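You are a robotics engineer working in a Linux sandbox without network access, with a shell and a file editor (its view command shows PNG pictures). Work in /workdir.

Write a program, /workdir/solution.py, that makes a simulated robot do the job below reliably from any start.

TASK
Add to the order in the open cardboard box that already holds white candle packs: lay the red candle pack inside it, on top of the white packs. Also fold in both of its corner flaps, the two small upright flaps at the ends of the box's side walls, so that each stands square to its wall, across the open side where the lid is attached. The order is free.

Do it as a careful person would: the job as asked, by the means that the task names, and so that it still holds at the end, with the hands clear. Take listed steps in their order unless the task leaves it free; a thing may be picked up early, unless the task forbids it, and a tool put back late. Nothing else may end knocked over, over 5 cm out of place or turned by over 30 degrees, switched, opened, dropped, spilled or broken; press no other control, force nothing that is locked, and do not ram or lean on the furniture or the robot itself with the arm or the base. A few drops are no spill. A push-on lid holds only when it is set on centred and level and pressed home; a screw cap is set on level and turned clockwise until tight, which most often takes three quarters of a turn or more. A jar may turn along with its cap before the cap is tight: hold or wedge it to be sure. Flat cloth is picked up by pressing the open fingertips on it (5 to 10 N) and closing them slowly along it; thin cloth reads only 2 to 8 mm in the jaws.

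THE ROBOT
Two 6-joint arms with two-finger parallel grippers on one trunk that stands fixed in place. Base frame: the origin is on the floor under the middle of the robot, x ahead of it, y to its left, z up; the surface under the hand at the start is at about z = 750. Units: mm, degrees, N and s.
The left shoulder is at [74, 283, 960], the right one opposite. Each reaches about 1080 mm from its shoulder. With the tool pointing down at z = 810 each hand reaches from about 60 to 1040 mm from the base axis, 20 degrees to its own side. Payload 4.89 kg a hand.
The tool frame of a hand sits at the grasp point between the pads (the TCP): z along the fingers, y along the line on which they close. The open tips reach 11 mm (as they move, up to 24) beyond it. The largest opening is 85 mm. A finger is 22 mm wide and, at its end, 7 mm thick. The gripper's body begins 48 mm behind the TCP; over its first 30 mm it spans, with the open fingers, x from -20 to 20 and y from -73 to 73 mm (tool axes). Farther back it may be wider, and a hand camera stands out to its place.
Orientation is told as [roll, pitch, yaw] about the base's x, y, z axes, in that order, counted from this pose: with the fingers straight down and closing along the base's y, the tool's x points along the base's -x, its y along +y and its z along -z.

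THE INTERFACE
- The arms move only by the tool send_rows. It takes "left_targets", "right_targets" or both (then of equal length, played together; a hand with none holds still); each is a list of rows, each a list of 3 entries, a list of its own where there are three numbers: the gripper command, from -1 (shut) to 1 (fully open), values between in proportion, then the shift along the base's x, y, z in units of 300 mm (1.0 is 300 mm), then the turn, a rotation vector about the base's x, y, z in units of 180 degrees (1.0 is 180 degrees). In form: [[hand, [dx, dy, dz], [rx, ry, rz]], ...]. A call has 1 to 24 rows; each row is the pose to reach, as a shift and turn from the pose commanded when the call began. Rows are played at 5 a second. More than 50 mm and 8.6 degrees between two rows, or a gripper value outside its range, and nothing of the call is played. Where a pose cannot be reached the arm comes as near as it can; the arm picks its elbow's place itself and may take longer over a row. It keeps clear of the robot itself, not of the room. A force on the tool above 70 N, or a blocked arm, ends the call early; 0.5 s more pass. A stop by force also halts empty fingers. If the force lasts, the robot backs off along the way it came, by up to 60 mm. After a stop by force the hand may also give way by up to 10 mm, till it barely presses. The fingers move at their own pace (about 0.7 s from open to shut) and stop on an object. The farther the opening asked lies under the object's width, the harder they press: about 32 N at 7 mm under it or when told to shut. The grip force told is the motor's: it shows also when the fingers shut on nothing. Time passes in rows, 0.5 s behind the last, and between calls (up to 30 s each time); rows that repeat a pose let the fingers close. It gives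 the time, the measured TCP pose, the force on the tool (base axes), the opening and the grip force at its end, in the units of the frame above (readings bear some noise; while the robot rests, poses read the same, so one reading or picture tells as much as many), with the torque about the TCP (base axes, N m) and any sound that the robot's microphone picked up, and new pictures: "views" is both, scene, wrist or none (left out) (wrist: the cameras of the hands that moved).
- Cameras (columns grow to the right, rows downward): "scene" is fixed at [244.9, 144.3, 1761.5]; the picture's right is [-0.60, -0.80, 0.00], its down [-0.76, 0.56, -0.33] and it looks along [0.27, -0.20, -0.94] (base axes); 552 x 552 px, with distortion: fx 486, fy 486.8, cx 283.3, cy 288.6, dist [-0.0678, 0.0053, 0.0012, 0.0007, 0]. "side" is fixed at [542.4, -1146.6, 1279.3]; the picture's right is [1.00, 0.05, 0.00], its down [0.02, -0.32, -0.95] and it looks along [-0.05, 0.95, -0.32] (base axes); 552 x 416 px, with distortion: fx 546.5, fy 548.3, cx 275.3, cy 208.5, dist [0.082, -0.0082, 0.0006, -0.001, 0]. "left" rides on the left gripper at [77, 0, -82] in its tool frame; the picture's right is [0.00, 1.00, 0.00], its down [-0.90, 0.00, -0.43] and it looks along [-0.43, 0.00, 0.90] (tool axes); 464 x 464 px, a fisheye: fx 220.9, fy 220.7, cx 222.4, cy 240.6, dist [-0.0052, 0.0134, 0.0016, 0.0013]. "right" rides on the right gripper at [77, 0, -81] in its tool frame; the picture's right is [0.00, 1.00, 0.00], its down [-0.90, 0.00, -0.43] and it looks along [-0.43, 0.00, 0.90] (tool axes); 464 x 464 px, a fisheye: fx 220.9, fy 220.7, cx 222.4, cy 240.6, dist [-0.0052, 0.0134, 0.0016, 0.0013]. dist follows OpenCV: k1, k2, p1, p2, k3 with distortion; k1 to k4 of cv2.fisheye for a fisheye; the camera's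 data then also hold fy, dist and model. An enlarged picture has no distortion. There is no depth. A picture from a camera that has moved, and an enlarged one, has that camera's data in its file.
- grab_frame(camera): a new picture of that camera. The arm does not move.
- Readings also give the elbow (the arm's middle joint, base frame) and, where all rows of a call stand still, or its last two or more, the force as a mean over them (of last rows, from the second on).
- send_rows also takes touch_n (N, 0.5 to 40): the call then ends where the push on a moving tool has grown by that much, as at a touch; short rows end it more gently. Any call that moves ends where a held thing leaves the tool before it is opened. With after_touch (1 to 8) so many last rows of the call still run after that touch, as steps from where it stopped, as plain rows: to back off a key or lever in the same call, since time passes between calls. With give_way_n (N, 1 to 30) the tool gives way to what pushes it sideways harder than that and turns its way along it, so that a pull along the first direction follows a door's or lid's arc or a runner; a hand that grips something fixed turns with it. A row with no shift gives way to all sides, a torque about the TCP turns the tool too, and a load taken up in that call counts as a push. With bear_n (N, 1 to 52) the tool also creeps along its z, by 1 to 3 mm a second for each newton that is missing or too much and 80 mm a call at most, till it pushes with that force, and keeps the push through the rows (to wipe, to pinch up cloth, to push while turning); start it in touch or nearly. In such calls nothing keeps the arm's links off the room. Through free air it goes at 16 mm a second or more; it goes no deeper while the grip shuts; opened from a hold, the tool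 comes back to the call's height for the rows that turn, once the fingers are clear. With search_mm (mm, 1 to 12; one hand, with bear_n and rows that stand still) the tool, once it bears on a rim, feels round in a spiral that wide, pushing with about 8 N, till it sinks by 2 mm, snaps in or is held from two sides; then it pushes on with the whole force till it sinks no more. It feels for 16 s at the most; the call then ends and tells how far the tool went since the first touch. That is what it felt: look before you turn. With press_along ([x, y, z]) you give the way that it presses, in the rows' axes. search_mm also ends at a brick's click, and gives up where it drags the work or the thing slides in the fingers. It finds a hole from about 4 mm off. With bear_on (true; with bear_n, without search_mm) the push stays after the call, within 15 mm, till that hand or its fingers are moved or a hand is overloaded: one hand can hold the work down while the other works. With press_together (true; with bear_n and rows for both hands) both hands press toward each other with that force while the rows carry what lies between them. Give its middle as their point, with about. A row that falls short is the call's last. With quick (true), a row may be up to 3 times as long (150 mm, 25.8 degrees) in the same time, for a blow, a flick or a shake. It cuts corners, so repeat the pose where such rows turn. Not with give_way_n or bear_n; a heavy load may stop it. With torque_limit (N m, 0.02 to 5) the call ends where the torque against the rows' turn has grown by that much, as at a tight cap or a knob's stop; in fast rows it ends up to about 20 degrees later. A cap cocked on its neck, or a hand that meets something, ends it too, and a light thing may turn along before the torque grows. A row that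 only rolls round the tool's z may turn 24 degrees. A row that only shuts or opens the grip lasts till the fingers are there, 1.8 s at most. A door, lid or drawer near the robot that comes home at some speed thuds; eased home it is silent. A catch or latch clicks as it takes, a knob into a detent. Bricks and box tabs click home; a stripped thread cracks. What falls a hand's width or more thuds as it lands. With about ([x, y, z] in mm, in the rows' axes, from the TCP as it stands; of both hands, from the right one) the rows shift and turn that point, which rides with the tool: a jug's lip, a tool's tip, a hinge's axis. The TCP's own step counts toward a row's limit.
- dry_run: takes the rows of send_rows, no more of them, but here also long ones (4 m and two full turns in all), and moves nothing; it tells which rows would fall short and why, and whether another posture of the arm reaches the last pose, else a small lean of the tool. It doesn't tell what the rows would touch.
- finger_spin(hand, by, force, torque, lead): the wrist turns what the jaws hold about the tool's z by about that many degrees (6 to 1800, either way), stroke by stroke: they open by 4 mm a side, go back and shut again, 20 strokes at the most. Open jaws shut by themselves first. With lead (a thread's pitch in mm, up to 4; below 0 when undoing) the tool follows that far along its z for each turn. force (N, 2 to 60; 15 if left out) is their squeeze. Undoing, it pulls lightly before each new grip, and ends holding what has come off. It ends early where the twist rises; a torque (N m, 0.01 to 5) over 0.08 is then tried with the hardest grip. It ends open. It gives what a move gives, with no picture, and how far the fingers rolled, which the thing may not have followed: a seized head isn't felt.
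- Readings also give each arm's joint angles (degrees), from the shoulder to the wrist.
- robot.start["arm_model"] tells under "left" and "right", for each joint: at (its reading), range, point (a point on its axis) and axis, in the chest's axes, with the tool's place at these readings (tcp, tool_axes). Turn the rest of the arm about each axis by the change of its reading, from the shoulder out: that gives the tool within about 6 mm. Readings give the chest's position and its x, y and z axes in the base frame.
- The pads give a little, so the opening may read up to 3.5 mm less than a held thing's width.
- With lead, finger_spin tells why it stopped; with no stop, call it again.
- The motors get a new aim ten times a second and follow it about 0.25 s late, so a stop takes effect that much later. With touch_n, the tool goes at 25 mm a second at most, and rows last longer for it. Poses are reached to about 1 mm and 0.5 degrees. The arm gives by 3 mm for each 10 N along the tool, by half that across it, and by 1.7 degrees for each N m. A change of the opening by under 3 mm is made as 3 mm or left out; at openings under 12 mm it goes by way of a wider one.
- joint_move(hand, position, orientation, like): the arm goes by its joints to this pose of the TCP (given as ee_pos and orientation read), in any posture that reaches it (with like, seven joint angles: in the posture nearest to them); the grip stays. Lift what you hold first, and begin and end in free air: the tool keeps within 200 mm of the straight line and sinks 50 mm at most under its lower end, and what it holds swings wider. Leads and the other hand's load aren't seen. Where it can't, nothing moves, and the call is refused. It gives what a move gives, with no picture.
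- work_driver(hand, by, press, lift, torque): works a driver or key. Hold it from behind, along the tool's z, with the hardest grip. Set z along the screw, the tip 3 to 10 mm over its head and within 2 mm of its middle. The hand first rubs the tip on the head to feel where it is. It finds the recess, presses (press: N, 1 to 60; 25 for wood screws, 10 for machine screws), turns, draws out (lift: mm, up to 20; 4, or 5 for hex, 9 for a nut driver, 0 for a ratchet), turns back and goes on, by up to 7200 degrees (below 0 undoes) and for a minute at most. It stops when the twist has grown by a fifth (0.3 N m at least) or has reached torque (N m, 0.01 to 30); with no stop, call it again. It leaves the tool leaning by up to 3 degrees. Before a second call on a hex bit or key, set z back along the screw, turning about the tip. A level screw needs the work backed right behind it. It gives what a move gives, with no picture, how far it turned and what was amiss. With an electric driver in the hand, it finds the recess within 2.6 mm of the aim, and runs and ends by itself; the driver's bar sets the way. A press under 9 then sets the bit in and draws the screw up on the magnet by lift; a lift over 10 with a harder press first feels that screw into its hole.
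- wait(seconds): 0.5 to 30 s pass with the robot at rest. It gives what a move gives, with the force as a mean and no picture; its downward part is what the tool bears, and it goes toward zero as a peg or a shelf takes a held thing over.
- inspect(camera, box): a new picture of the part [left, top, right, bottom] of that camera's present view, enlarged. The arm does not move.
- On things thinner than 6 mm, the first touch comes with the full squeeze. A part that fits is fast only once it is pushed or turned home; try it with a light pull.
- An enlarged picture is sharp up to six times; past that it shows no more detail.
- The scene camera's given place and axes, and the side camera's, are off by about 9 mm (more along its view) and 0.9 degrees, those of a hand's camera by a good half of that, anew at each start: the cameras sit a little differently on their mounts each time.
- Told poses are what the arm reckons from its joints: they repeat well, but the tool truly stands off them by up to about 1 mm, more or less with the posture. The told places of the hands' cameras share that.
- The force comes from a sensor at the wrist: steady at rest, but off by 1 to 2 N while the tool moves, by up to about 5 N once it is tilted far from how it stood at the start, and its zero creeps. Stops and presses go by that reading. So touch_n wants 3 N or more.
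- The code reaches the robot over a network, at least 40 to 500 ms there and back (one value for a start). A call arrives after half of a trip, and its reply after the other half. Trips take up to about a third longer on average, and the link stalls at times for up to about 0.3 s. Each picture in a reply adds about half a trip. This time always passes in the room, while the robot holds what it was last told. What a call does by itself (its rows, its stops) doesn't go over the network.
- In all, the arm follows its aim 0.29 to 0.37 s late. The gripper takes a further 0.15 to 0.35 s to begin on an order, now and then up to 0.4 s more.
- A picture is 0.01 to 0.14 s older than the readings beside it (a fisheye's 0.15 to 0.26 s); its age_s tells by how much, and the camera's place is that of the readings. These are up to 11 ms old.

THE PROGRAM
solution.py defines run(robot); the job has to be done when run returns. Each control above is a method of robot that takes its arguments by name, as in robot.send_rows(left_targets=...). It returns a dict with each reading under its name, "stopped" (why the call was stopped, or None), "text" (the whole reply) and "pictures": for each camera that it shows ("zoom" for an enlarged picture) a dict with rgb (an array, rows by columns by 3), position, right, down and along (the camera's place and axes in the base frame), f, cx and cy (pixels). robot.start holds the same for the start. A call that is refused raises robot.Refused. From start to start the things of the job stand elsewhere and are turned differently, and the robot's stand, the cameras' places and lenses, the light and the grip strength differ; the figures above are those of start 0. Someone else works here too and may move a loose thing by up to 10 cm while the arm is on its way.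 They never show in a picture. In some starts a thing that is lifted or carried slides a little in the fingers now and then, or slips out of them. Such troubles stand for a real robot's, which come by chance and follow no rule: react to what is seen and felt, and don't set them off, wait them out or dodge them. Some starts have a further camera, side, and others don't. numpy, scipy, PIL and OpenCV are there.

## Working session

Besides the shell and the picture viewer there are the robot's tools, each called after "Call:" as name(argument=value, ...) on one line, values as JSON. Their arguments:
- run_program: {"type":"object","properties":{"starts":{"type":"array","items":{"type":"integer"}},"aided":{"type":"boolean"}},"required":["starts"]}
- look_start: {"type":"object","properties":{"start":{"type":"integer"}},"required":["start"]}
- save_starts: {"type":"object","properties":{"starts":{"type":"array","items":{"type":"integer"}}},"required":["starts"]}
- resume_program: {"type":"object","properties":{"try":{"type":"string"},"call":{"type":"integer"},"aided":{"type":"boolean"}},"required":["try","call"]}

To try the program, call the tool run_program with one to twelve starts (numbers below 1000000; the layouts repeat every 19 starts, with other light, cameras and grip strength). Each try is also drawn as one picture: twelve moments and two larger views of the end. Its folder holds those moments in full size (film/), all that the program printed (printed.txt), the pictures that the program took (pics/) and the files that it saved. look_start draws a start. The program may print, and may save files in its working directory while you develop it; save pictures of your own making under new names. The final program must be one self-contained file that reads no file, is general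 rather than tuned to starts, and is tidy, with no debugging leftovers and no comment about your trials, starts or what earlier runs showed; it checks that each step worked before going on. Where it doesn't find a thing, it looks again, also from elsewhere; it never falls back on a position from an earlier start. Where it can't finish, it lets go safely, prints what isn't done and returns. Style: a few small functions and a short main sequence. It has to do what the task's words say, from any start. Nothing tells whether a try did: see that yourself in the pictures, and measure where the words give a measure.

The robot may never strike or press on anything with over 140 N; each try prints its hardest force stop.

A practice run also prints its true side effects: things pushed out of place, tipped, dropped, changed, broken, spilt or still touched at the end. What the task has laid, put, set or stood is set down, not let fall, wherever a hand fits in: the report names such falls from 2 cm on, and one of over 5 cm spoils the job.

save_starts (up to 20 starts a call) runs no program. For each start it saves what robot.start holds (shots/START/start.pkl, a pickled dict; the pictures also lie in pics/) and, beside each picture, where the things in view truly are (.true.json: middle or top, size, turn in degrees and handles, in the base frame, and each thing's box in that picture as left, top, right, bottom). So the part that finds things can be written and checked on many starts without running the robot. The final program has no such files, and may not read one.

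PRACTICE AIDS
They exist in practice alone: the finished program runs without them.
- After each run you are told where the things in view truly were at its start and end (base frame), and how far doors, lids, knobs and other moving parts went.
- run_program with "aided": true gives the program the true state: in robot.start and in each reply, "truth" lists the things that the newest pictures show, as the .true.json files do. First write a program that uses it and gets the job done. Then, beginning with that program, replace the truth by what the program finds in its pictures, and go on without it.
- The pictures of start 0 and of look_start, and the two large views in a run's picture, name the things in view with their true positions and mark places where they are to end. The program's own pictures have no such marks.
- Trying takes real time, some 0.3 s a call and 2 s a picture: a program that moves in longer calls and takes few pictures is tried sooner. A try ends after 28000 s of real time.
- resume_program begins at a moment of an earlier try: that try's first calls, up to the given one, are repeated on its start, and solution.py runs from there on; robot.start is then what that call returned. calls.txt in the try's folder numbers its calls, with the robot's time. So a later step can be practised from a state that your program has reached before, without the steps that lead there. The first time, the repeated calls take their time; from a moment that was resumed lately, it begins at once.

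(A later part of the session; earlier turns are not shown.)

Call:
run_program(starts=[1007,1008,1009,1010,1011,1012,1013,1014,1015,1016])

```text
start 1007: the program ran to its end; ended at 106 s after 76 calls; force stops 0; side effects: none; picture: runs/018_start1007/film.png
truly, at the start (base frame, mm): candle pack middle [444.0, -214.0, 758.0], turned 179.0 degrees; inside of the open box top [769.0, 67.0, 752.0], turned 0.0 degrees; open box right corner flap middle [848.0, 172.0, 786.0], turned to 42.0 degrees (shut 90.0, open 0.0); open box left corner flap middle [684.0, 176.0, 786.0], turned to 30.0 degrees (shut 90.0, open 0.0); candle pack middle [500.0, 0.0, 758.0], turned -90.0 degrees; candle pack middle [713.0, 29.0, 760.0], turned 2.0 degrees; open box left side flap middle [637.0, 296.0, 755.0], turned to 7.0 degrees (shut 90.0, open 0.0); open cardboard box middle [769.0, 64.0, 785.0], turned 0.0 degrees; top blank left front corner flap middle [734.0, -255.0, 757.0], turned to 0.0 degrees (shut 90.0, open 0.0); third blank left front corner flap middle [730.0, -256.0, 755.0], turned to 0.0 degrees (shut 90.0, open 0.0); second blank left front corner flap middle [730.0, -253.0, 753.0], turned to 0.0 degrees (shut 90.0, open 0.0); bottom blank left front corner flap middle [726.0, -256.0, 751.0], turned to 0.0 degrees (shut 90.0, open 0.0); candle pack middle [716.0, 110.0, 760.0], turned 0.0 degrees; candle pack middle [811.0, 29.0, 760.0], turned 0.0 degrees; open box tuck flap middle [769.0, 411.0, 759.0], turned to 14.0 degrees (shut 90.0, open 0.0); top blank locking flap middle [657.0, -393.0, 757.0], turned to -0.0 degrees (shut 90.0, open 0.0)
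truly, at the end (base frame, mm): candle pack middle [769.0, 65.0, 777.0], turned 92.0 degrees; inside of the open box top [769.0, 67.0, 752.0], turned 0.0 degrees; open box right corner flap middle [837.0, 146.0, 786.0], turned to 89.7 degrees (shut 90.0, open 0.0); open box left corner flap middle [701.0, 145.0, 786.0], turned to 90.9 degrees (shut 90.0, open 0.0); open box left side flap middle [637.0, 296.0, 755.0], turned to 6.9 degrees (shut 90.0, open 0.0); open box tuck flap middle [769.0, 411.0, 759.0], turned to 14.2 degrees (shut 90.0, open 0.0); open box lid middle [769.0, 299.0, 751.0], turned to -0.0 degrees (shut 90.0, open 0.0)
truly, parts that move: open box right corner flap turns from 90 (shut) to 0 (open) degrees: 42 at the start, 42 to 89.7 on the way, 89.7 at the end; open box left corner flap turns from 90 (shut) to 0 (open) degrees: 30 at the start, 30 to 90.9 on the way, 90.9 at the end; open box left side flap turns from 90 (shut) to 0 (open) degrees: 7 at the start, 6.9 to 7 on the way, 6.9 at the end; top blank left front corner flap turns from 90 (shut) to 0 (open) degrees: 0 at the start, 0 to 0 on the way, 0 at the end; third blank left front corner flap turns from 90 (shut) to 0 (open) degrees: 0 at the start, 0 to 0 on the way, 0 at the end; second blank left front corner flap turns from 90 (shut) to 0 (open) degrees: 0 at the start, 0 to 0 on the way, 0 at the end; bottom blank left front corner flap turns from 90 (shut) to 0 (open) degrees: 0 at the start, 0 to 0 on the way, 0 at the end; open box tuck flap turns from 90 (shut) to 0 (open) degrees: 14 at the start, 14 to 14.2 on the way, 14.2 at the end
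The red pack lies on the white packs and both corner flaps stand square.

start 1008: the program ran to its end; ended at 128 s after 75 calls; force stops 0; side effects: none; picture: runs/018_start1008/film.png
truly, at the start (base frame, mm): candle pack middle [520.0, -203.0, 758.0], turned 137.0 degrees; inside of the open box top [800.0, 221.0, 752.0], turned 4.0 degrees; open box right corner flap middle [872.0, 330.0, 786.0], turned to 42.0 degrees (shut 90.0, open 0.0); open box left corner flap middle [708.0, 324.0, 786.0], turned to 30.0 degrees (shut 90.0, open 0.0); open box left side flap middle [654.0, 442.0, 755.0], turned to 7.0 degrees (shut 90.0, open 0.0); candle pack middle [500.0, 50.0, 758.0], turned -90.0 degrees; top blank left front corner flap middle [734.0, -205.0, 757.0], turned to 0.0 degrees (shut 90.0, open 0.0); open box lid middle [785.0, 453.0, 751.0], turned to -0.0 degrees (shut 90.0, open 0.0); third blank left front corner flap middle [730.0, -206.0, 755.0], turned to 0.0 degrees (shut 90.0, open 0.0); open box tuck flap middle [778.0, 564.0, 759.0], turned to 14.0 degrees (shut 90.0, open 0.0); second blank left front corner flap middle [730.0, -203.0, 753.0], turned to 0.0 degrees (shut 90.0, open 0.0); bottom blank left front corner flap middle [726.0, -206.0, 751.0], turned to 0.0 degrees (shut 90.0, open 0.0); open box back wall middle [793.0, 338.0, 751.0], turned to 0.0 degrees (shut 90.0, open 0.0); candle pack middle [744.0, 261.0, 760.0], turned 4.0 degrees; top blank locking flap middle [657.0, -343.0, 757.0], turned to -0.0 degrees (shut 90.0, open 0.0); second blank locking flap middle [653.0, -341.0, 753.0], turned to -0.0 degrees (shut 90.0, open 0.0)
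truly, at the end (base frame, mm): candle pack middle [800.0, 220.0, 777.0], turned 95.0 degrees; inside of the open box top [800.0, 221.0, 752.0], turned 4.0 degrees; open box right corner flap middle [863.0, 304.0, 786.0], turned to 89.9 degrees (shut 90.0, open 0.0); open box left corner flap middle [727.0, 295.0, 786.0], turned to 91.2 degrees (shut 90.0, open 0.0); open box left side flap middle [654.0, 442.0, 755.0], turned to 6.9 degrees (shut 90.0, open 0.0); open box lid middle [785.0, 453.0, 751.0], turned to -0.0 degrees (shut 90.0, open 0.0); open box tuck flap middle [778.0, 564.0, 759.0], turned to 14.2 degrees (shut 90.0, open 0.0); open box back wall middle [793.0, 338.0, 751.0], turned to 0.0 degrees (shut 90.0, open 0.0); candle pack middle [745.0, 256.0, 760.0], turned 5.0 degrees
truly, parts that move: open box right corner flap turns from 90 (shut) to 0 (open) degrees: 42 at the start, 42 to 89.9 on the way, 89.9 at the end; open box left corner flap turns from 90 (shut) to 0 (open) degrees: 30 at the start, 30 to 91.2 on the way, 91.2 at the end; open box left side flap turns from 90 (shut) to 0 (open) degrees: 7 at the start, 6.9 to 7 on the way, 6.9 at the end; top blank left front corner flap turns from 90 (shut) to 0 (open) degrees: 0 at the start, 0 to 0 on the way, 0 at the end; open box lid turns from 90 (shut) to 0 (open) degrees: -0 at the start, -0 to -0 on the way, -0 at the end; third blank left front corner flap turns from 90 (shut) to 0 (open) degrees: 0 at the start, 0 to 0 on the way, 0 at the end; open box tuck flap turns from 90 (shut) to 0 (open) degrees: 14 at the start, 14 to 14.2 on the way, 14.2 at the end; second blank left front corner flap turns from 90 (shut) to 0 (open) degrees: 0 at the start, 0 to 0 on the way, 0 at the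 end
The red pack lies on the white packs and both corner flaps stand square.

start 1009: the program ran to its end; ended at 142 s after 94 calls; force stops 0; side effects: none; picture: runs/018_start1009/film.png
truly, at the start (base frame, mm): candle pack middle [657.0, -147.0, 758.0], turned 107.0 degrees; inside of the open box top [799.0, 37.0, 752.0], turned 2.0 degrees; open box right corner flap middle [874.0, 144.0, 786.0], turned to 42.0 degrees (shut 90.0, open 0.0); open box left corner flap middle [710.0, 143.0, 786.0], turned to 30.0 degrees (shut 90.0, open 0.0); open box left side flap middle [659.0, 261.0, 755.0], turned to 7.0 degrees (shut 90.0, open 0.0); open box tuck flap middle [786.0, 381.0, 759.0], turned to 14.0 degrees (shut 90.0, open 0.0); open box lid middle [790.0, 269.0, 751.0], turned to -0.0 degrees (shut 90.0, open 0.0); candle pack middle [550.0, 0.0, 758.0], turned -90.0 degrees; third blank left front corner flap middle [780.0, -256.0, 755.0], turned to 0.0 degrees (shut 90.0, open 0.0); top blank left front corner flap middle [784.0, -255.0, 757.0], turned to 0.0 degrees (shut 90.0, open 0.0); bottom blank left front corner flap middle [776.0, -256.0, 751.0], turned to 0.0 degrees (shut 90.0, open 0.0); second blank left front corner flap middle [780.0, -253.0, 753.0], turned to 0.0 degrees (shut 90.0, open 0.0); open box back wall middle [795.0, 154.0, 751.0], turned to 0.0 degrees (shut 90.0, open 0.0); top blank locking flap middle [707.0, -393.0, 757.0], turned to -0.0 degrees (shut 90.0, open 0.0); second blank locking flap middle [703.0, -391.0, 753.0], turned to -0.0 degrees (shut 90.0, open 0.0); third blank locking flap middle [705.0, -395.0, 755.0], turned to -0.0 degrees (shut 90.0, open 0.0)
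truly, at the end (base frame, mm): candle pack middle [800.0, 37.0, 777.0], turned 93.0 degrees; inside of the open box top [799.0, 37.0, 752.0], turned 2.0 degrees; open box right corner flap middle [864.0, 119.0, 786.0], turned to 89.1 degrees (shut 90.0, open 0.0); open box left corner flap middle [728.0, 114.0, 786.0], turned to 89.3 degrees (shut 90.0, open 0.0); open box left side flap middle [659.0, 261.0, 755.0], turned to 6.9 degrees (shut 90.0, open 0.0); open box tuck flap middle [786.0, 381.0, 759.0], turned to 14.2 degrees (shut 90.0, open 0.0); open box lid middle [790.0, 269.0, 751.0], turned to -0.0 degrees (shut 90.0, open 0.0); open box back wall middle [795.0, 154.0, 751.0], turned to 0.0 degrees (shut 90.0, open 0.0); open box right side flap middle [922.0, 271.0, 758.0], turned to 12.9 degrees (shut 90.0, open 0.0); candle pack middle [745.0, 76.0, 760.0], turned 3.0 degrees; candle pack middle [848.0, 79.0, 760.0], turned 2.0 degrees; candle pack middle [744.0, -3.0, 760.0], turned 4.0 degrees
truly, parts that move: open box right corner flap turns from 90 (shut) to 0 (open) degrees: 42 at the start, 42 to 89.1 on the way, 89.1 at the end; open box left corner flap turns from 90 (shut) to 0 (open) degrees: 30 at the start, 30 to 89.3 on the way, 89.3 at the end; open box left side flap turns from 90 (shut) to 0 (open) degrees: 7 at the start, 6.9 to 7 on the way, 6.9 at the end; open box tuck flap turns from 90 (shut) to 0 (open) degrees: 14 at the start, 14 to 14.2 on the way, 14.2 at the end; open box lid turns from 90 (shut) to 0 (open) degrees: -0 at the start, -0 to -0 on the way, -0 at the end; third blank left front corner flap turns from 90 (shut) to 0 (open) degrees: 0 at the start, 0 to 0 on the way, 0 at the end; top blank left front corner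 flap turns from 90 (shut) to 0 (open) degrees: 0 at the start, 0 to 0 on the way, 0 at the end; bottom blank left front corner flap turns from 90 (shut) to 0 (open) degrees: 0 at the start, 0 to 0 on the way, 0 at the end
The red pack lies on the white packs and both corner flaps stand square.

start 1010: the program ran to its end; ended at 113 s after 91 calls; force stops 0; side effects: none; picture: runs/018_start1010/film.png
truly, at the start (base frame, mm): candle pack middle [644.0, -191.0, 758.0], turned -63.0 degrees; inside of the open box top [769.0, 67.0, 752.0], turned 0.0 degrees; open box right corner flap middle [848.0, 172.0, 786.0], turned to 42.0 degrees (shut 90.0, open 0.0); open box left corner flap middle [684.0, 176.0, 786.0], turned to 30.0 degrees (shut 90.0, open 0.0); open box left side flap middle [637.0, 296.0, 755.0], turned to 7.0 degrees (shut 90.0, open 0.0); candle pack middle [500.0, 0.0, 758.0], turned -90.0 degrees; open box tuck flap middle [769.0, 411.0, 759.0], turned to 14.0 degrees (shut 90.0, open 0.0); open box lid middle [769.0, 299.0, 751.0], turned to -0.0 degrees (shut 90.0, open 0.0); candle pack middle [713.0, 29.0, 760.0], turned 2.0 degrees; top blank left front corner flap middle [734.0, -255.0, 757.0], turned to 0.0 degrees (shut 90.0, open 0.0); third blank left front corner flap middle [730.0, -256.0, 755.0], turned to 0.0 degrees (shut 90.0, open 0.0); second blank left front corner flap middle [730.0, -253.0, 753.0], turned to 0.0 degrees (shut 90.0, open 0.0); bottom blank left front corner flap middle [726.0, -256.0, 751.0], turned to 0.0 degrees (shut 90.0, open 0.0); open cardboard box middle [769.0, 64.0, 785.0], turned 0.0 degrees; open box back wall middle [769.0, 184.0, 751.0], turned to 0.0 degrees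 (shut 90.0, open 0.0); candle pack middle [716.0, 110.0, 760.0], turned 0.0 degrees
truly, at the end (base frame, mm): candle pack middle [770.0, 66.0, 777.0], turned -90.0 degrees; inside of the open box top [769.0, 67.0, 752.0], turned 0.0 degrees; open box right corner flap middle [837.0, 146.0, 786.0], turned to 90.2 degrees (shut 90.0, open 0.0); open box left corner flap middle [701.0, 146.0, 786.0], turned to 90.0 degrees (shut 90.0, open 0.0); open box left side flap middle [637.0, 296.0, 755.0], turned to 6.9 degrees (shut 90.0, open 0.0); open box tuck flap middle [769.0, 411.0, 759.0], turned to 14.2 degrees (shut 90.0, open 0.0); open box lid middle [769.0, 299.0, 751.0], turned to -0.0 degrees (shut 90.0, open 0.0); open box back wall middle [769.0, 184.0, 751.0], turned to 0.0 degrees (shut 90.0, open 0.0); candle pack middle [716.0, 107.0, 760.0], turned 1.0 degrees; candle pack middle [500.0, 0.0, 758.0], turned -90.0 degrees
truly, parts that move: open box right corner flap turns from 90 (shut) to 0 (open) degrees: 42 at the start, 42 to 90.2 on the way, 90.2 at the end; open box left corner flap turns from 90 (shut) to 0 (open) degrees: 30 at the start, 30 to 90 on the way, 90 at the end; open box left side flap turns from 90 (shut) to 0 (open) degrees: 7 at the start, 6.9 to 7 on the way, 6.9 at the end; open box tuck flap turns from 90 (shut) to 0 (open) degrees: 14 at the start, 14 to 14.2 on the way, 14.2 at the end; open box lid turns from 90 (shut) to 0 (open) degrees: -0 at the start, -0 to -0 on the way, -0 at the end; top blank left front corner flap turns from 90 (shut) to 0 (open) degrees: 0 at the start, 0 to 0 on the way, 0 at the end; third blank left front corner flap turns from 90 (shut) to 0 (open) degrees: 0 at the start, 0 to 0 on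 the way, 0 at the end; second blank left front corner flap turns from 90 (shut) to 0 (open) degrees: 0 at the start, 0 to 0 on the way, 0 at the end
The red pack lies on the white packs and both corner flaps stand square.

start 1011: the program ran to its end; ended at 116 s after 75 calls; force stops 0; side effects: none; picture: runs/018_start1011/film.png
truly, at the start (base frame, mm): candle pack middle [449.0, -257.0, 758.0], turned -58.0 degrees; inside of the open box top [776.0, 138.0, 752.0], turned 9.0 degrees; open box right corner flap middle [838.0, 253.0, 786.0], turned to 42.0 degrees (shut 90.0, open 0.0); open box left corner flap middle [675.0, 233.0, 786.0], turned to 30.0 degrees (shut 90.0, open 0.0); candle pack middle [500.0, 0.0, 758.0], turned -90.0 degrees; third blank left front corner flap middle [730.0, -256.0, 755.0], turned to 0.0 degrees (shut 90.0, open 0.0); top blank left front corner flap middle [734.0, -255.0, 757.0], turned to 0.0 degrees (shut 90.0, open 0.0); bottom blank left front corner flap middle [726.0, -256.0, 751.0], turned to 0.0 degrees (shut 90.0, open 0.0); second blank left front corner flap middle [730.0, -253.0, 753.0], turned to 0.0 degrees (shut 90.0, open 0.0); open box tuck flap middle [723.0, 478.0, 759.0], turned to 14.0 degrees (shut 90.0, open 0.0); open box left side flap middle [610.0, 345.0, 755.0], turned to 7.0 degrees (shut 90.0, open 0.0); open box lid middle [740.0, 368.0, 751.0], turned to -0.0 degrees (shut 90.0, open 0.0); top blank locking flap middle [657.0, -393.0, 757.0], turned to -0.0 degrees (shut 90.0, open 0.0); second blank locking flap middle [653.0, -391.0, 753.0], turned to -0.0 degrees (shut 90.0, open 0.0); third blank locking flap middle [655.0, -395.0, 755.0], turned to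 -0.0 degrees (shut 90.0, open 0.0); bottom blank locking flap middle [651.0, -395.0, 751.0], turned to -0.0 degrees (shut 90.0, open 0.0)
truly, at the end (base frame, mm): candle pack middle [777.0, 137.0, 777.0], turned -80.0 degrees; inside of the open box top [776.0, 138.0, 752.0], turned 9.0 degrees; open box right corner flap middle [831.0, 226.0, 786.0], turned to 90.1 degrees (shut 90.0, open 0.0); open box left corner flap middle [697.0, 205.0, 786.0], turned to 91.1 degrees (shut 90.0, open 0.0); open box tuck flap middle [723.0, 478.0, 759.0], turned to 14.2 degrees (shut 90.0, open 0.0); open box left side flap middle [610.0, 345.0, 755.0], turned to 6.9 degrees (shut 90.0, open 0.0); open box lid middle [740.0, 368.0, 751.0], turned to -0.0 degrees (shut 90.0, open 0.0); open box right side flap middle [870.0, 385.0, 758.0], turned to 12.9 degrees (shut 90.0, open 0.0); open box back wall middle [758.0, 254.0, 751.0], turned to 0.0 degrees (shut 90.0, open 0.0); candle pack middle [717.0, 168.0, 760.0], turned 10.0 degrees; candle pack middle [820.0, 185.0, 760.0], turned 9.0 degrees
truly, parts that move: open box right corner flap turns from 90 (shut) to 0 (open) degrees: 42 at the start, 42 to 90.1 on the way, 90.1 at the end; open box left corner flap turns from 90 (shut) to 0 (open) degrees: 30 at the start, 30 to 91.1 on the way, 91.1 at the end; third blank left front corner flap turns from 90 (shut) to 0 (open) degrees: 0 at the start, 0 to 0 on the way, 0 at the end; top blank left front corner flap turns from 90 (shut) to 0 (open) degrees: 0 at the start, 0 to 0 on the way, 0 at the end; bottom blank left front corner flap turns from 90 (shut) to 0 (open) degrees: 0 at the start, 0 to 0 on the way, 0 at the end; second blank left front corner flap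 turns from 90 (shut) to 0 (open) degrees: 0 at the start, 0 to 0 on the way, 0 at the end; open box tuck flap turns from 90 (shut) to 0 (open) degrees: 14 at the start, 14 to 14.2 on the way, 14.2 at the end; open box left side flap turns from 90 (shut) to 0 (open) degrees: 7 at the start, 6.9 to 7 on the way, 6.9 at the end
The red pack lies on the white packs and both corner flaps stand square.

start 1012: the program ran to its end; ended at 100 s after 75 calls; force stops 0; side effects: none; picture: runs/018_start1012/film.png
truly, at the start (base frame, mm): candle pack middle [509.0, -302.0, 758.0], turned -145.0 degrees; inside of the open box top [819.0, 67.0, 752.0], turned 0.0 degrees; open box right corner flap middle [898.0, 172.0, 786.0], turned to 42.0 degrees (shut 90.0, open 0.0); open box left corner flap middle [734.0, 176.0, 786.0], turned to 30.0 degrees (shut 90.0, open 0.0); candle pack middle [550.0, 0.0, 758.0], turned -90.0 degrees; open box left side flap middle [687.0, 296.0, 755.0], turned to 7.0 degrees (shut 90.0, open 0.0); open box lid middle [819.0, 299.0, 751.0], turned to -0.0 degrees (shut 90.0, open 0.0); open box tuck flap middle [819.0, 411.0, 759.0], turned to 14.0 degrees (shut 90.0, open 0.0); candle pack middle [763.0, 29.0, 760.0], turned 2.0 degrees; candle pack middle [766.0, 110.0, 760.0], turned 0.0 degrees; open box back wall middle [819.0, 184.0, 751.0], turned to 0.0 degrees (shut 90.0, open 0.0); third blank left front corner flap middle [780.0, -256.0, 755.0], turned to 0.0 degrees (shut 90.0, open 0.0); top blank left front corner flap middle [784.0, -255.0, 757.0], turned to 0.0 degrees (shut 90.0, open 0.0); bottom blank left front corner flap middle [776.0, -256.0, 751.0], turned to 0.0 degrees (shut 90.0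, open 0.0); second blank left front corner flap middle [780.0, -253.0, 753.0], turned to 0.0 degrees (shut 90.0, open 0.0); open cardboard box middle [819.0, 64.0, 785.0], turned 0.0 degrees
truly, at the end (base frame, mm): candle pack middle [820.0, 67.0, 777.0], turned -89.0 degrees; inside of the open box top [819.0, 67.0, 752.0], turned 0.0 degrees; open box right corner flap middle [887.0, 146.0, 786.0], turned to 89.8 degrees (shut 90.0, open 0.0); open box left corner flap middle [751.0, 146.0, 786.0], turned to 90.1 degrees (shut 90.0, open 0.0); open box left side flap middle [687.0, 296.0, 755.0], turned to 6.9 degrees (shut 90.0, open 0.0); open box lid middle [819.0, 299.0, 751.0], turned to -0.0 degrees (shut 90.0, open 0.0); open box tuck flap middle [819.0, 411.0, 759.0], turned to 14.2 degrees (shut 90.0, open 0.0); open box back wall middle [819.0, 184.0, 751.0], turned to 0.0 degrees (shut 90.0, open 0.0); candle pack middle [766.0, 107.0, 760.0], turned 1.0 degrees; candle pack middle [763.0, 29.0, 760.0], turned 2.0 degrees; candle pack middle [550.0, 0.0, 758.0], turned -90.0 degrees
truly, parts that move: open box right corner flap turns from 90 (shut) to 0 (open) degrees: 42 at the start, 42 to 89.8 on the way, 89.8 at the end; open box left corner flap turns from 90 (shut) to 0 (open) degrees: 30 at the start, 30 to 90.1 on the way, 90.1 at the end; open box left side flap turns from 90 (shut) to 0 (open) degrees: 7 at the start, 6.9 to 7 on the way, 6.9 at the end; open box lid turns from 90 (shut) to 0 (open) degrees: -0 at the start, -0 to -0 on the way, -0 at the end; open box tuck flap turns from 90 (shut) to 0 (open) degrees: 14 at the start, 14 to 14.2 on the way, 14.2 at the end; open box back wall turns from 90 (shut) to 0 (open) degrees: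 0 at the start, 0 to 0 on the way, 0 at the end; third blank left front corner flap turns from 90 (shut) to 0 (open) degrees: 0 at the start, 0 to 0 on the way, 0 at the end; top blank left front corner flap turns from 90 (shut) to 0 (open) degrees: 0 at the start, 0 to 0 on the way, 0 at the end
The red pack lies on the white packs and both corner flaps stand square.

start 1013: the program ran to its end; ended at 106 s after 75 calls; force stops 0; side effects: none; picture: runs/018_start1013/film.png
truly, at the start (base frame, mm): candle pack middle [409.0, -263.0, 758.0], turned -9.0 degrees; inside of the open box top [769.0, 67.0, 752.0], turned 0.0 degrees; open box right corner flap middle [848.0, 172.0, 786.0], turned to 42.0 degrees (shut 90.0, open 0.0); open box left corner flap middle [684.0, 176.0, 786.0], turned to 30.0 degrees (shut 90.0, open 0.0); candle pack middle [500.0, 0.0, 758.0], turned -90.0 degrees; third blank left front corner flap middle [730.0, -256.0, 755.0], turned to 0.0 degrees (shut 90.0, open 0.0); bottom blank left front corner flap middle [726.0, -256.0, 751.0], turned to 0.0 degrees (shut 90.0, open 0.0); top blank left front corner flap middle [734.0, -255.0, 757.0], turned to 0.0 degrees (shut 90.0, open 0.0); second blank left front corner flap middle [730.0, -253.0, 753.0], turned to 0.0 degrees (shut 90.0, open 0.0); top blank locking flap middle [657.0, -393.0, 757.0], turned to -0.0 degrees (shut 90.0, open 0.0); second blank locking flap middle [653.0, -391.0, 753.0], turned to -0.0 degrees (shut 90.0, open 0.0); open box left side flap middle [637.0, 296.0, 755.0], turned to 7.0 degrees (shut 90.0, open 0.0); third blank locking flap middle [655.0, -395.0, 755.0], turned to -0.0 degrees (shut 90.0, open 0.0);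 bottom blank locking flap middle [651.0, -395.0, 751.0], turned to -0.0 degrees (shut 90.0, open 0.0); top blank rim fold middle [693.0, -393.0, 757.0], turned to -0.0 degrees (shut 90.0, open 0.0); candle pack middle [713.0, 29.0, 760.0], turned 2.0 degrees
truly, at the end (base frame, mm): candle pack middle [770.0, 66.0, 777.0], turned -89.0 degrees; inside of the open box top [769.0, 67.0, 752.0], turned 0.0 degrees; open box right corner flap middle [837.0, 146.0, 786.0], turned to 89.8 degrees (shut 90.0, open 0.0); open box left corner flap middle [701.0, 145.0, 786.0], turned to 90.6 degrees (shut 90.0, open 0.0); open box left side flap middle [637.0, 296.0, 755.0], turned to 6.9 degrees (shut 90.0, open 0.0); open box tuck flap middle [769.0, 411.0, 759.0], turned to 14.2 degrees (shut 90.0, open 0.0); open box lid middle [769.0, 299.0, 751.0], turned to -0.0 degrees (shut 90.0, open 0.0); open box back wall middle [769.0, 184.0, 751.0], turned to 0.0 degrees (shut 90.0, open 0.0)
truly, parts that move: open box right corner flap turns from 90 (shut) to 0 (open) degrees: 42 at the start, 42 to 89.8 on the way, 89.8 at the end; open box left corner flap turns from 90 (shut) to 0 (open) degrees: 30 at the start, 30 to 90.6 on the way, 90.6 at the end; third blank left front corner flap turns from 90 (shut) to 0 (open) degrees: 0 at the start, 0 to 0 on the way, 0 at the end; bottom blank left front corner flap turns from 90 (shut) to 0 (open) degrees: 0 at the start, 0 to 0 on the way, 0 at the end; top blank left front corner flap turns from 90 (shut) to 0 (open) degrees: 0 at the start, 0 to 0 on the way, 0 at the end; second blank left front corner flap turns from 90 (shut) to 0 (open) degrees: 0 at the start, 0 to 0 on the way, 0 at the end; top blank locking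 flap turns from 90 (shut) to 0 (open) degrees: -0 at the start, -0 to -0 on the way, -0 at the end; second blank locking flap turns from 90 (shut) to 0 (open) degrees: -0 at the start, -0 to -0 on the way, -0 at the end
The red pack lies on the white packs and both corner flaps stand square.

start 1014: the program ran to its end; ended at 113 s after 75 calls; force stops 0; side effects: none; picture: runs/018_start1014/film.png
truly, at the start (base frame, mm): candle pack middle [597.0, -169.0, 758.0], turned 133.0 degrees; inside of the open box top [717.0, 120.0, 752.0], turned 0.0 degrees; open box right corner flap middle [796.0, 225.0, 786.0], turned to 42.0 degrees (shut 90.0, open 0.0); open box left corner flap middle [632.0, 229.0, 786.0], turned to 30.0 degrees (shut 90.0, open 0.0); open box left side flap middle [585.0, 349.0, 755.0], turned to 7.0 degrees (shut 90.0, open 0.0); open box tuck flap middle [717.0, 464.0, 759.0], turned to 14.0 degrees (shut 90.0, open 0.0); open box lid middle [717.0, 352.0, 751.0], turned to -0.0 degrees (shut 90.0, open 0.0); open box back wall middle [717.0, 237.0, 751.0], turned to 0.0 degrees (shut 90.0, open 0.0); open box right side flap middle [848.0, 349.0, 758.0], turned to 13.0 degrees (shut 90.0, open 0.0); candle pack middle [664.0, 163.0, 760.0], turned 0.0 degrees; candle pack middle [450.0, 0.0, 758.0], turned -90.0 degrees; candle pack middle [768.0, 160.0, 760.0], turned 0.0 degrees; top blank left front corner flap middle [684.0, -255.0, 757.0], turned to 0.0 degrees (shut 90.0, open 0.0); third blank left front corner flap middle [680.0, -256.0, 755.0], turned to 0.0 degrees (shut 90.0, open 0.0); second blank left front corner flap middle [680.0, -253.0, 753.0], turned to 0.0 degrees (shut 90.0,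 open 0.0); bottom blank left front corner flap middle [676.0, -256.0, 751.0], turned to 0.0 degrees (shut 90.0, open 0.0)
truly, at the end (base frame, mm): candle pack middle [718.0, 119.0, 777.0], turned 91.0 degrees; inside of the open box top [717.0, 120.0, 752.0], turned 0.0 degrees; open box right corner flap middle [785.0, 199.0, 786.0], turned to 89.8 degrees (shut 90.0, open 0.0); open box left corner flap middle [649.0, 199.0, 786.0], turned to 90.3 degrees (shut 90.0, open 0.0); open box left side flap middle [585.0, 349.0, 755.0], turned to 6.9 degrees (shut 90.0, open 0.0); open box tuck flap middle [717.0, 464.0, 759.0], turned to 14.2 degrees (shut 90.0, open 0.0); open box lid middle [717.0, 352.0, 751.0], turned to -0.0 degrees (shut 90.0, open 0.0); open box back wall middle [717.0, 237.0, 751.0], turned to 0.0 degrees (shut 90.0, open 0.0); open box right side flap middle [848.0, 349.0, 758.0], turned to 12.9 degrees (shut 90.0, open 0.0); candle pack middle [664.0, 159.0, 760.0], turned 1.0 degrees; candle pack middle [768.0, 160.0, 760.0], turned 0.0 degrees; candle pack middle [661.0, 82.0, 760.0], turned 2.0 degrees; open cardboard box middle [717.0, 117.0, 785.0], turned 0.0 degrees; candle pack middle [759.0, 82.0, 760.0], turned 0.0 degrees; third blank locking flap middle [605.0, -395.0, 755.0], turned to -0.0 degrees (shut 90.0, open 0.0); top blank locking flap middle [607.0, -393.0, 757.0], turned to -0.0 degrees (shut 90.0, open 0.0)
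truly, parts that move: open box right corner flap turns from 90 (shut) to 0 (open) degrees: 42 at the start, 42 to 89.8 on the way, 89.8 at the end; open box left corner flap turns from 90 (shut) to 0 (open) degrees: 30 at the start, 30 to 90.3 on the way, 90.3 at the end; open box left side flap turns from 90 (shut) to 0 (open) degrees: 7 at the start, 6.9 to 7 on the way, 6.9 at the end; open box tuck flap turns from 90 (shut) to 0 (open) degrees: 14 at the start, 14 to 14.2 on the way, 14.2 at the end; open box lid turns from 90 (shut) to 0 (open) degrees: -0 at the start, -0 to -0 on the way, -0 at the end; open box back wall turns from 90 (shut) to 0 (open) degrees: 0 at the start, 0 to 0 on the way, 0 at the end; open box right side flap turns from 90 (shut) to 0 (open) degrees: 13 at the start, 12.9 to 13 on the way, 12.9 at the end; top blank left front corner flap turns from 90 (shut) to 0 (open) degrees: 0 at the start, 0 to 0 on the way, 0 at the end
The red pack lies on the white packs and both corner flaps stand square.

start 1015: the program ran to its end; ended at 110 s after 75 calls; force stops 0; side effects: none; picture: runs/018_start1015/film.png
truly, at the start (base frame, mm): candle pack middle [435.0, -195.0, 758.0], turned 129.0 degrees; inside of the open box top [769.0, 117.0, 752.0], turned 0.0 degrees; open box right corner flap middle [848.0, 222.0, 786.0], turned to 42.0 degrees (shut 90.0, open 0.0); open box left corner flap middle [684.0, 226.0, 786.0], turned to 30.0 degrees (shut 90.0, open 0.0); open box left side flap middle [637.0, 346.0, 755.0], turned to 7.0 degrees (shut 90.0, open 0.0); top blank left front corner flap middle [734.0, -205.0, 757.0], turned to 0.0 degrees (shut 90.0, open 0.0); third blank left front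 corner flap middle [730.0, -206.0, 755.0], turned to 0.0 degrees (shut 90.0, open 0.0); second blank left front corner flap middle [730.0, -203.0, 753.0], turned to 0.0 degrees (shut 90.0, open 0.0); open box tuck flap middle [769.0, 461.0, 759.0], turned to 14.0 degrees (shut 90.0, open 0.0); bottom blank left front corner flap middle [726.0, -206.0, 751.0], turned to 0.0 degrees (shut 90.0, open 0.0); open box lid middle [769.0, 349.0, 751.0], turned to -0.0 degrees (shut 90.0, open 0.0); top blank locking flap middle [657.0, -343.0, 757.0], turned to -0.0 degrees (shut 90.0, open 0.0); second blank locking flap middle [653.0, -341.0, 753.0], turned to -0.0 degrees (shut 90.0, open 0.0); third blank locking flap middle [655.0, -345.0, 755.0], turned to -0.0 degrees (shut 90.0, open 0.0); bottom blank locking flap middle [651.0, -345.0, 751.0], turned to -0.0 degrees (shut 90.0, open 0.0); top blank rim fold middle [693.0, -343.0, 757.0], turned to -0.0 degrees (shut 90.0, open 0.0)
truly, at the end (base frame, mm): candle pack middle [770.0, 117.0, 777.0], turned 91.0 degrees; inside of the open box top [769.0, 117.0, 752.0], turned 0.0 degrees; open box right corner flap middle [837.0, 196.0, 786.0], turned to 89.6 degrees (shut 90.0, open 0.0); open box left corner flap middle [701.0, 196.0, 786.0], turned to 89.5 degrees (shut 90.0, open 0.0); open box left side flap middle [637.0, 346.0, 755.0], turned to 6.9 degrees (shut 90.0, open 0.0); open box tuck flap middle [769.0, 461.0, 759.0], turned to 14.2 degrees (shut 90.0, open 0.0); open box lid middle [769.0, 349.0, 751.0], turned to -0.0 degrees (shut 90.0, open 0.0); open box back wall middle [769.0, 234.0, 751.0], turned to 0.0 degrees (shut 90.0, open 0.0); candle pack middle [716.0, 157.0, 760.0], turned 1.0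 degrees
truly, parts that move: open box right corner flap turns from 90 (shut) to 0 (open) degrees: 42 at the start, 42 to 89.6 on the way, 89.6 at the end; open box left corner flap turns from 90 (shut) to 0 (open) degrees: 30 at the start, 30 to 89.5 on the way, 89.5 at the end; open box left side flap turns from 90 (shut) to 0 (open) degrees: 7 at the start, 6.9 to 7 on the way, 6.9 at the end; top blank left front corner flap turns from 90 (shut) to 0 (open) degrees: 0 at the start, 0 to 0 on the way, 0 at the end; third blank left front corner flap turns from 90 (shut) to 0 (open) degrees: 0 at the start, 0 to 0 on the way, 0 at the end; second blank left front corner flap turns from 90 (shut) to 0 (open) degrees: 0 at the start, 0 to 0 on the way, 0 at the end; open box tuck flap turns from 90 (shut) to 0 (open) degrees: 14 at the start, 14 to 14.2 on the way, 14.2 at the end; bottom blank left front corner flap turns from 90 (shut) to 0 (open) degrees: 0 at the start, 0 to 0 on the way, 0 at the end
The red pack lies on the white packs and both corner flaps stand square.

start 1016: the program ran to its end; ended at 101 s after 75 calls; force stops 0; side effects: none; picture: runs/018_start1016/film.png
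truly, at the start (base frame, mm): candle pack middle [587.0, -224.0, 758.0], turned -107.0 degrees; inside of the open box top [802.0, 146.0, 752.0], turned -1.0 degrees; open box right corner flap middle [884.0, 249.0, 786.0], turned to 42.0 degrees (shut 90.0, open 0.0); open box left corner flap middle [719.0, 257.0, 786.0], turned to 30.0 degrees (shut 90.0, open 0.0); candle pack middle [500.0, 0.0, 758.0], turned -90.0 degrees; top blank left front corner flap middle [734.0, -255.0, 757.0], turned to 0.0 degrees (shut 90.0, open 0.0); third blank left front corner flap middle [730.0, -256.0, 755.0], turned to 0.0 degrees (shut 90.0, open 0.0); second blank left front corner flap middle [730.0, -253.0, 753.0], turned to 0.0 degrees (shut 90.0, open 0.0); bottom blank left front corner flap middle [726.0, -256.0, 751.0], turned to 0.0 degrees (shut 90.0, open 0.0); open box left side flap middle [675.0, 378.0, 755.0], turned to 7.0 degrees (shut 90.0, open 0.0); candle pack middle [745.0, 109.0, 760.0], turned 1.0 degrees; open cardboard box middle [802.0, 143.0, 785.0], turned -1.0 degrees; second blank locking flap middle [653.0, -391.0, 753.0], turned to -0.0 degrees (shut 90.0, open 0.0); top blank locking flap middle [657.0, -393.0, 757.0], turned to -0.0 degrees (shut 90.0, open 0.0); third blank locking flap middle [655.0, -395.0, 755.0], turned to -0.0 degrees (shut 90.0, open 0.0); bottom blank locking flap middle [651.0, -395.0, 751.0], turned to -0.0 degrees (shut 90.0, open 0.0)
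truly, at the end (base frame, mm): candle pack middle [802.0, 146.0, 777.0], turned -91.0 degrees; inside of the open box top [802.0, 146.0, 752.0], turned -1.0 degrees; open box right corner flap middle [872.0, 223.0, 786.0], turned to 89.8 degrees (shut 90.0, open 0.0); open box left corner flap middle [736.0, 226.0, 786.0], turned to 89.8 degrees (shut 90.0, open 0.0); open box left side flap middle [675.0, 378.0, 755.0], turned to 6.9 degrees (shut 90.0, open 0.0); candle pack middle [750.0, 187.0, 760.0], turned 0.0 degrees; open box lid middle [807.0, 378.0, 751.0], turned to -0.0 degrees (shut 90.0, open 0.0); open box back wall middle [805.0, 263.0, 751.0], turned to 0.0 degrees (shut 90.0, open 0.0)
truly, parts that move: open box right corner flap turns from 90 (shut) to 0 (open) degrees: 42 at the start, 42 to 89.8 on the way, 89.8 at the end; open box left corner flap turns from 90 (shut) to 0 (open) degrees: 30 at the start, 30 to 89.8 on the way, 89.8 at the end; top blank left front corner flap turns from 90 (shut) to 0 (open) degrees: 0 at the start, 0 to 0 on the way, 0 at the end; third blank left front corner flap turns from 90 (shut) to 0 (open) degrees: 0 at the start, 0 to 0 on the way, 0 at the end; second blank left front corner flap turns from 90 (shut) to 0 (open) degrees: 0 at the start, 0 to 0 on the way, 0 at the end; bottom blank left front corner flap turns from 90 (shut) to 0 (open) degrees: 0 at the start, 0 to 0 on the way, 0 at the end; open box left side flap turns from 90 (shut) to 0 (open) degrees: 7 at the start, 6.9 to 7 on the way, 6.9 at the end; second blank locking flap turns from 90 (shut) to 0 (open) degrees: -0 at the start, -0 to -0 on the way, -0 at the end
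The red pack lies on the white packs and both corner flaps stand square.
```

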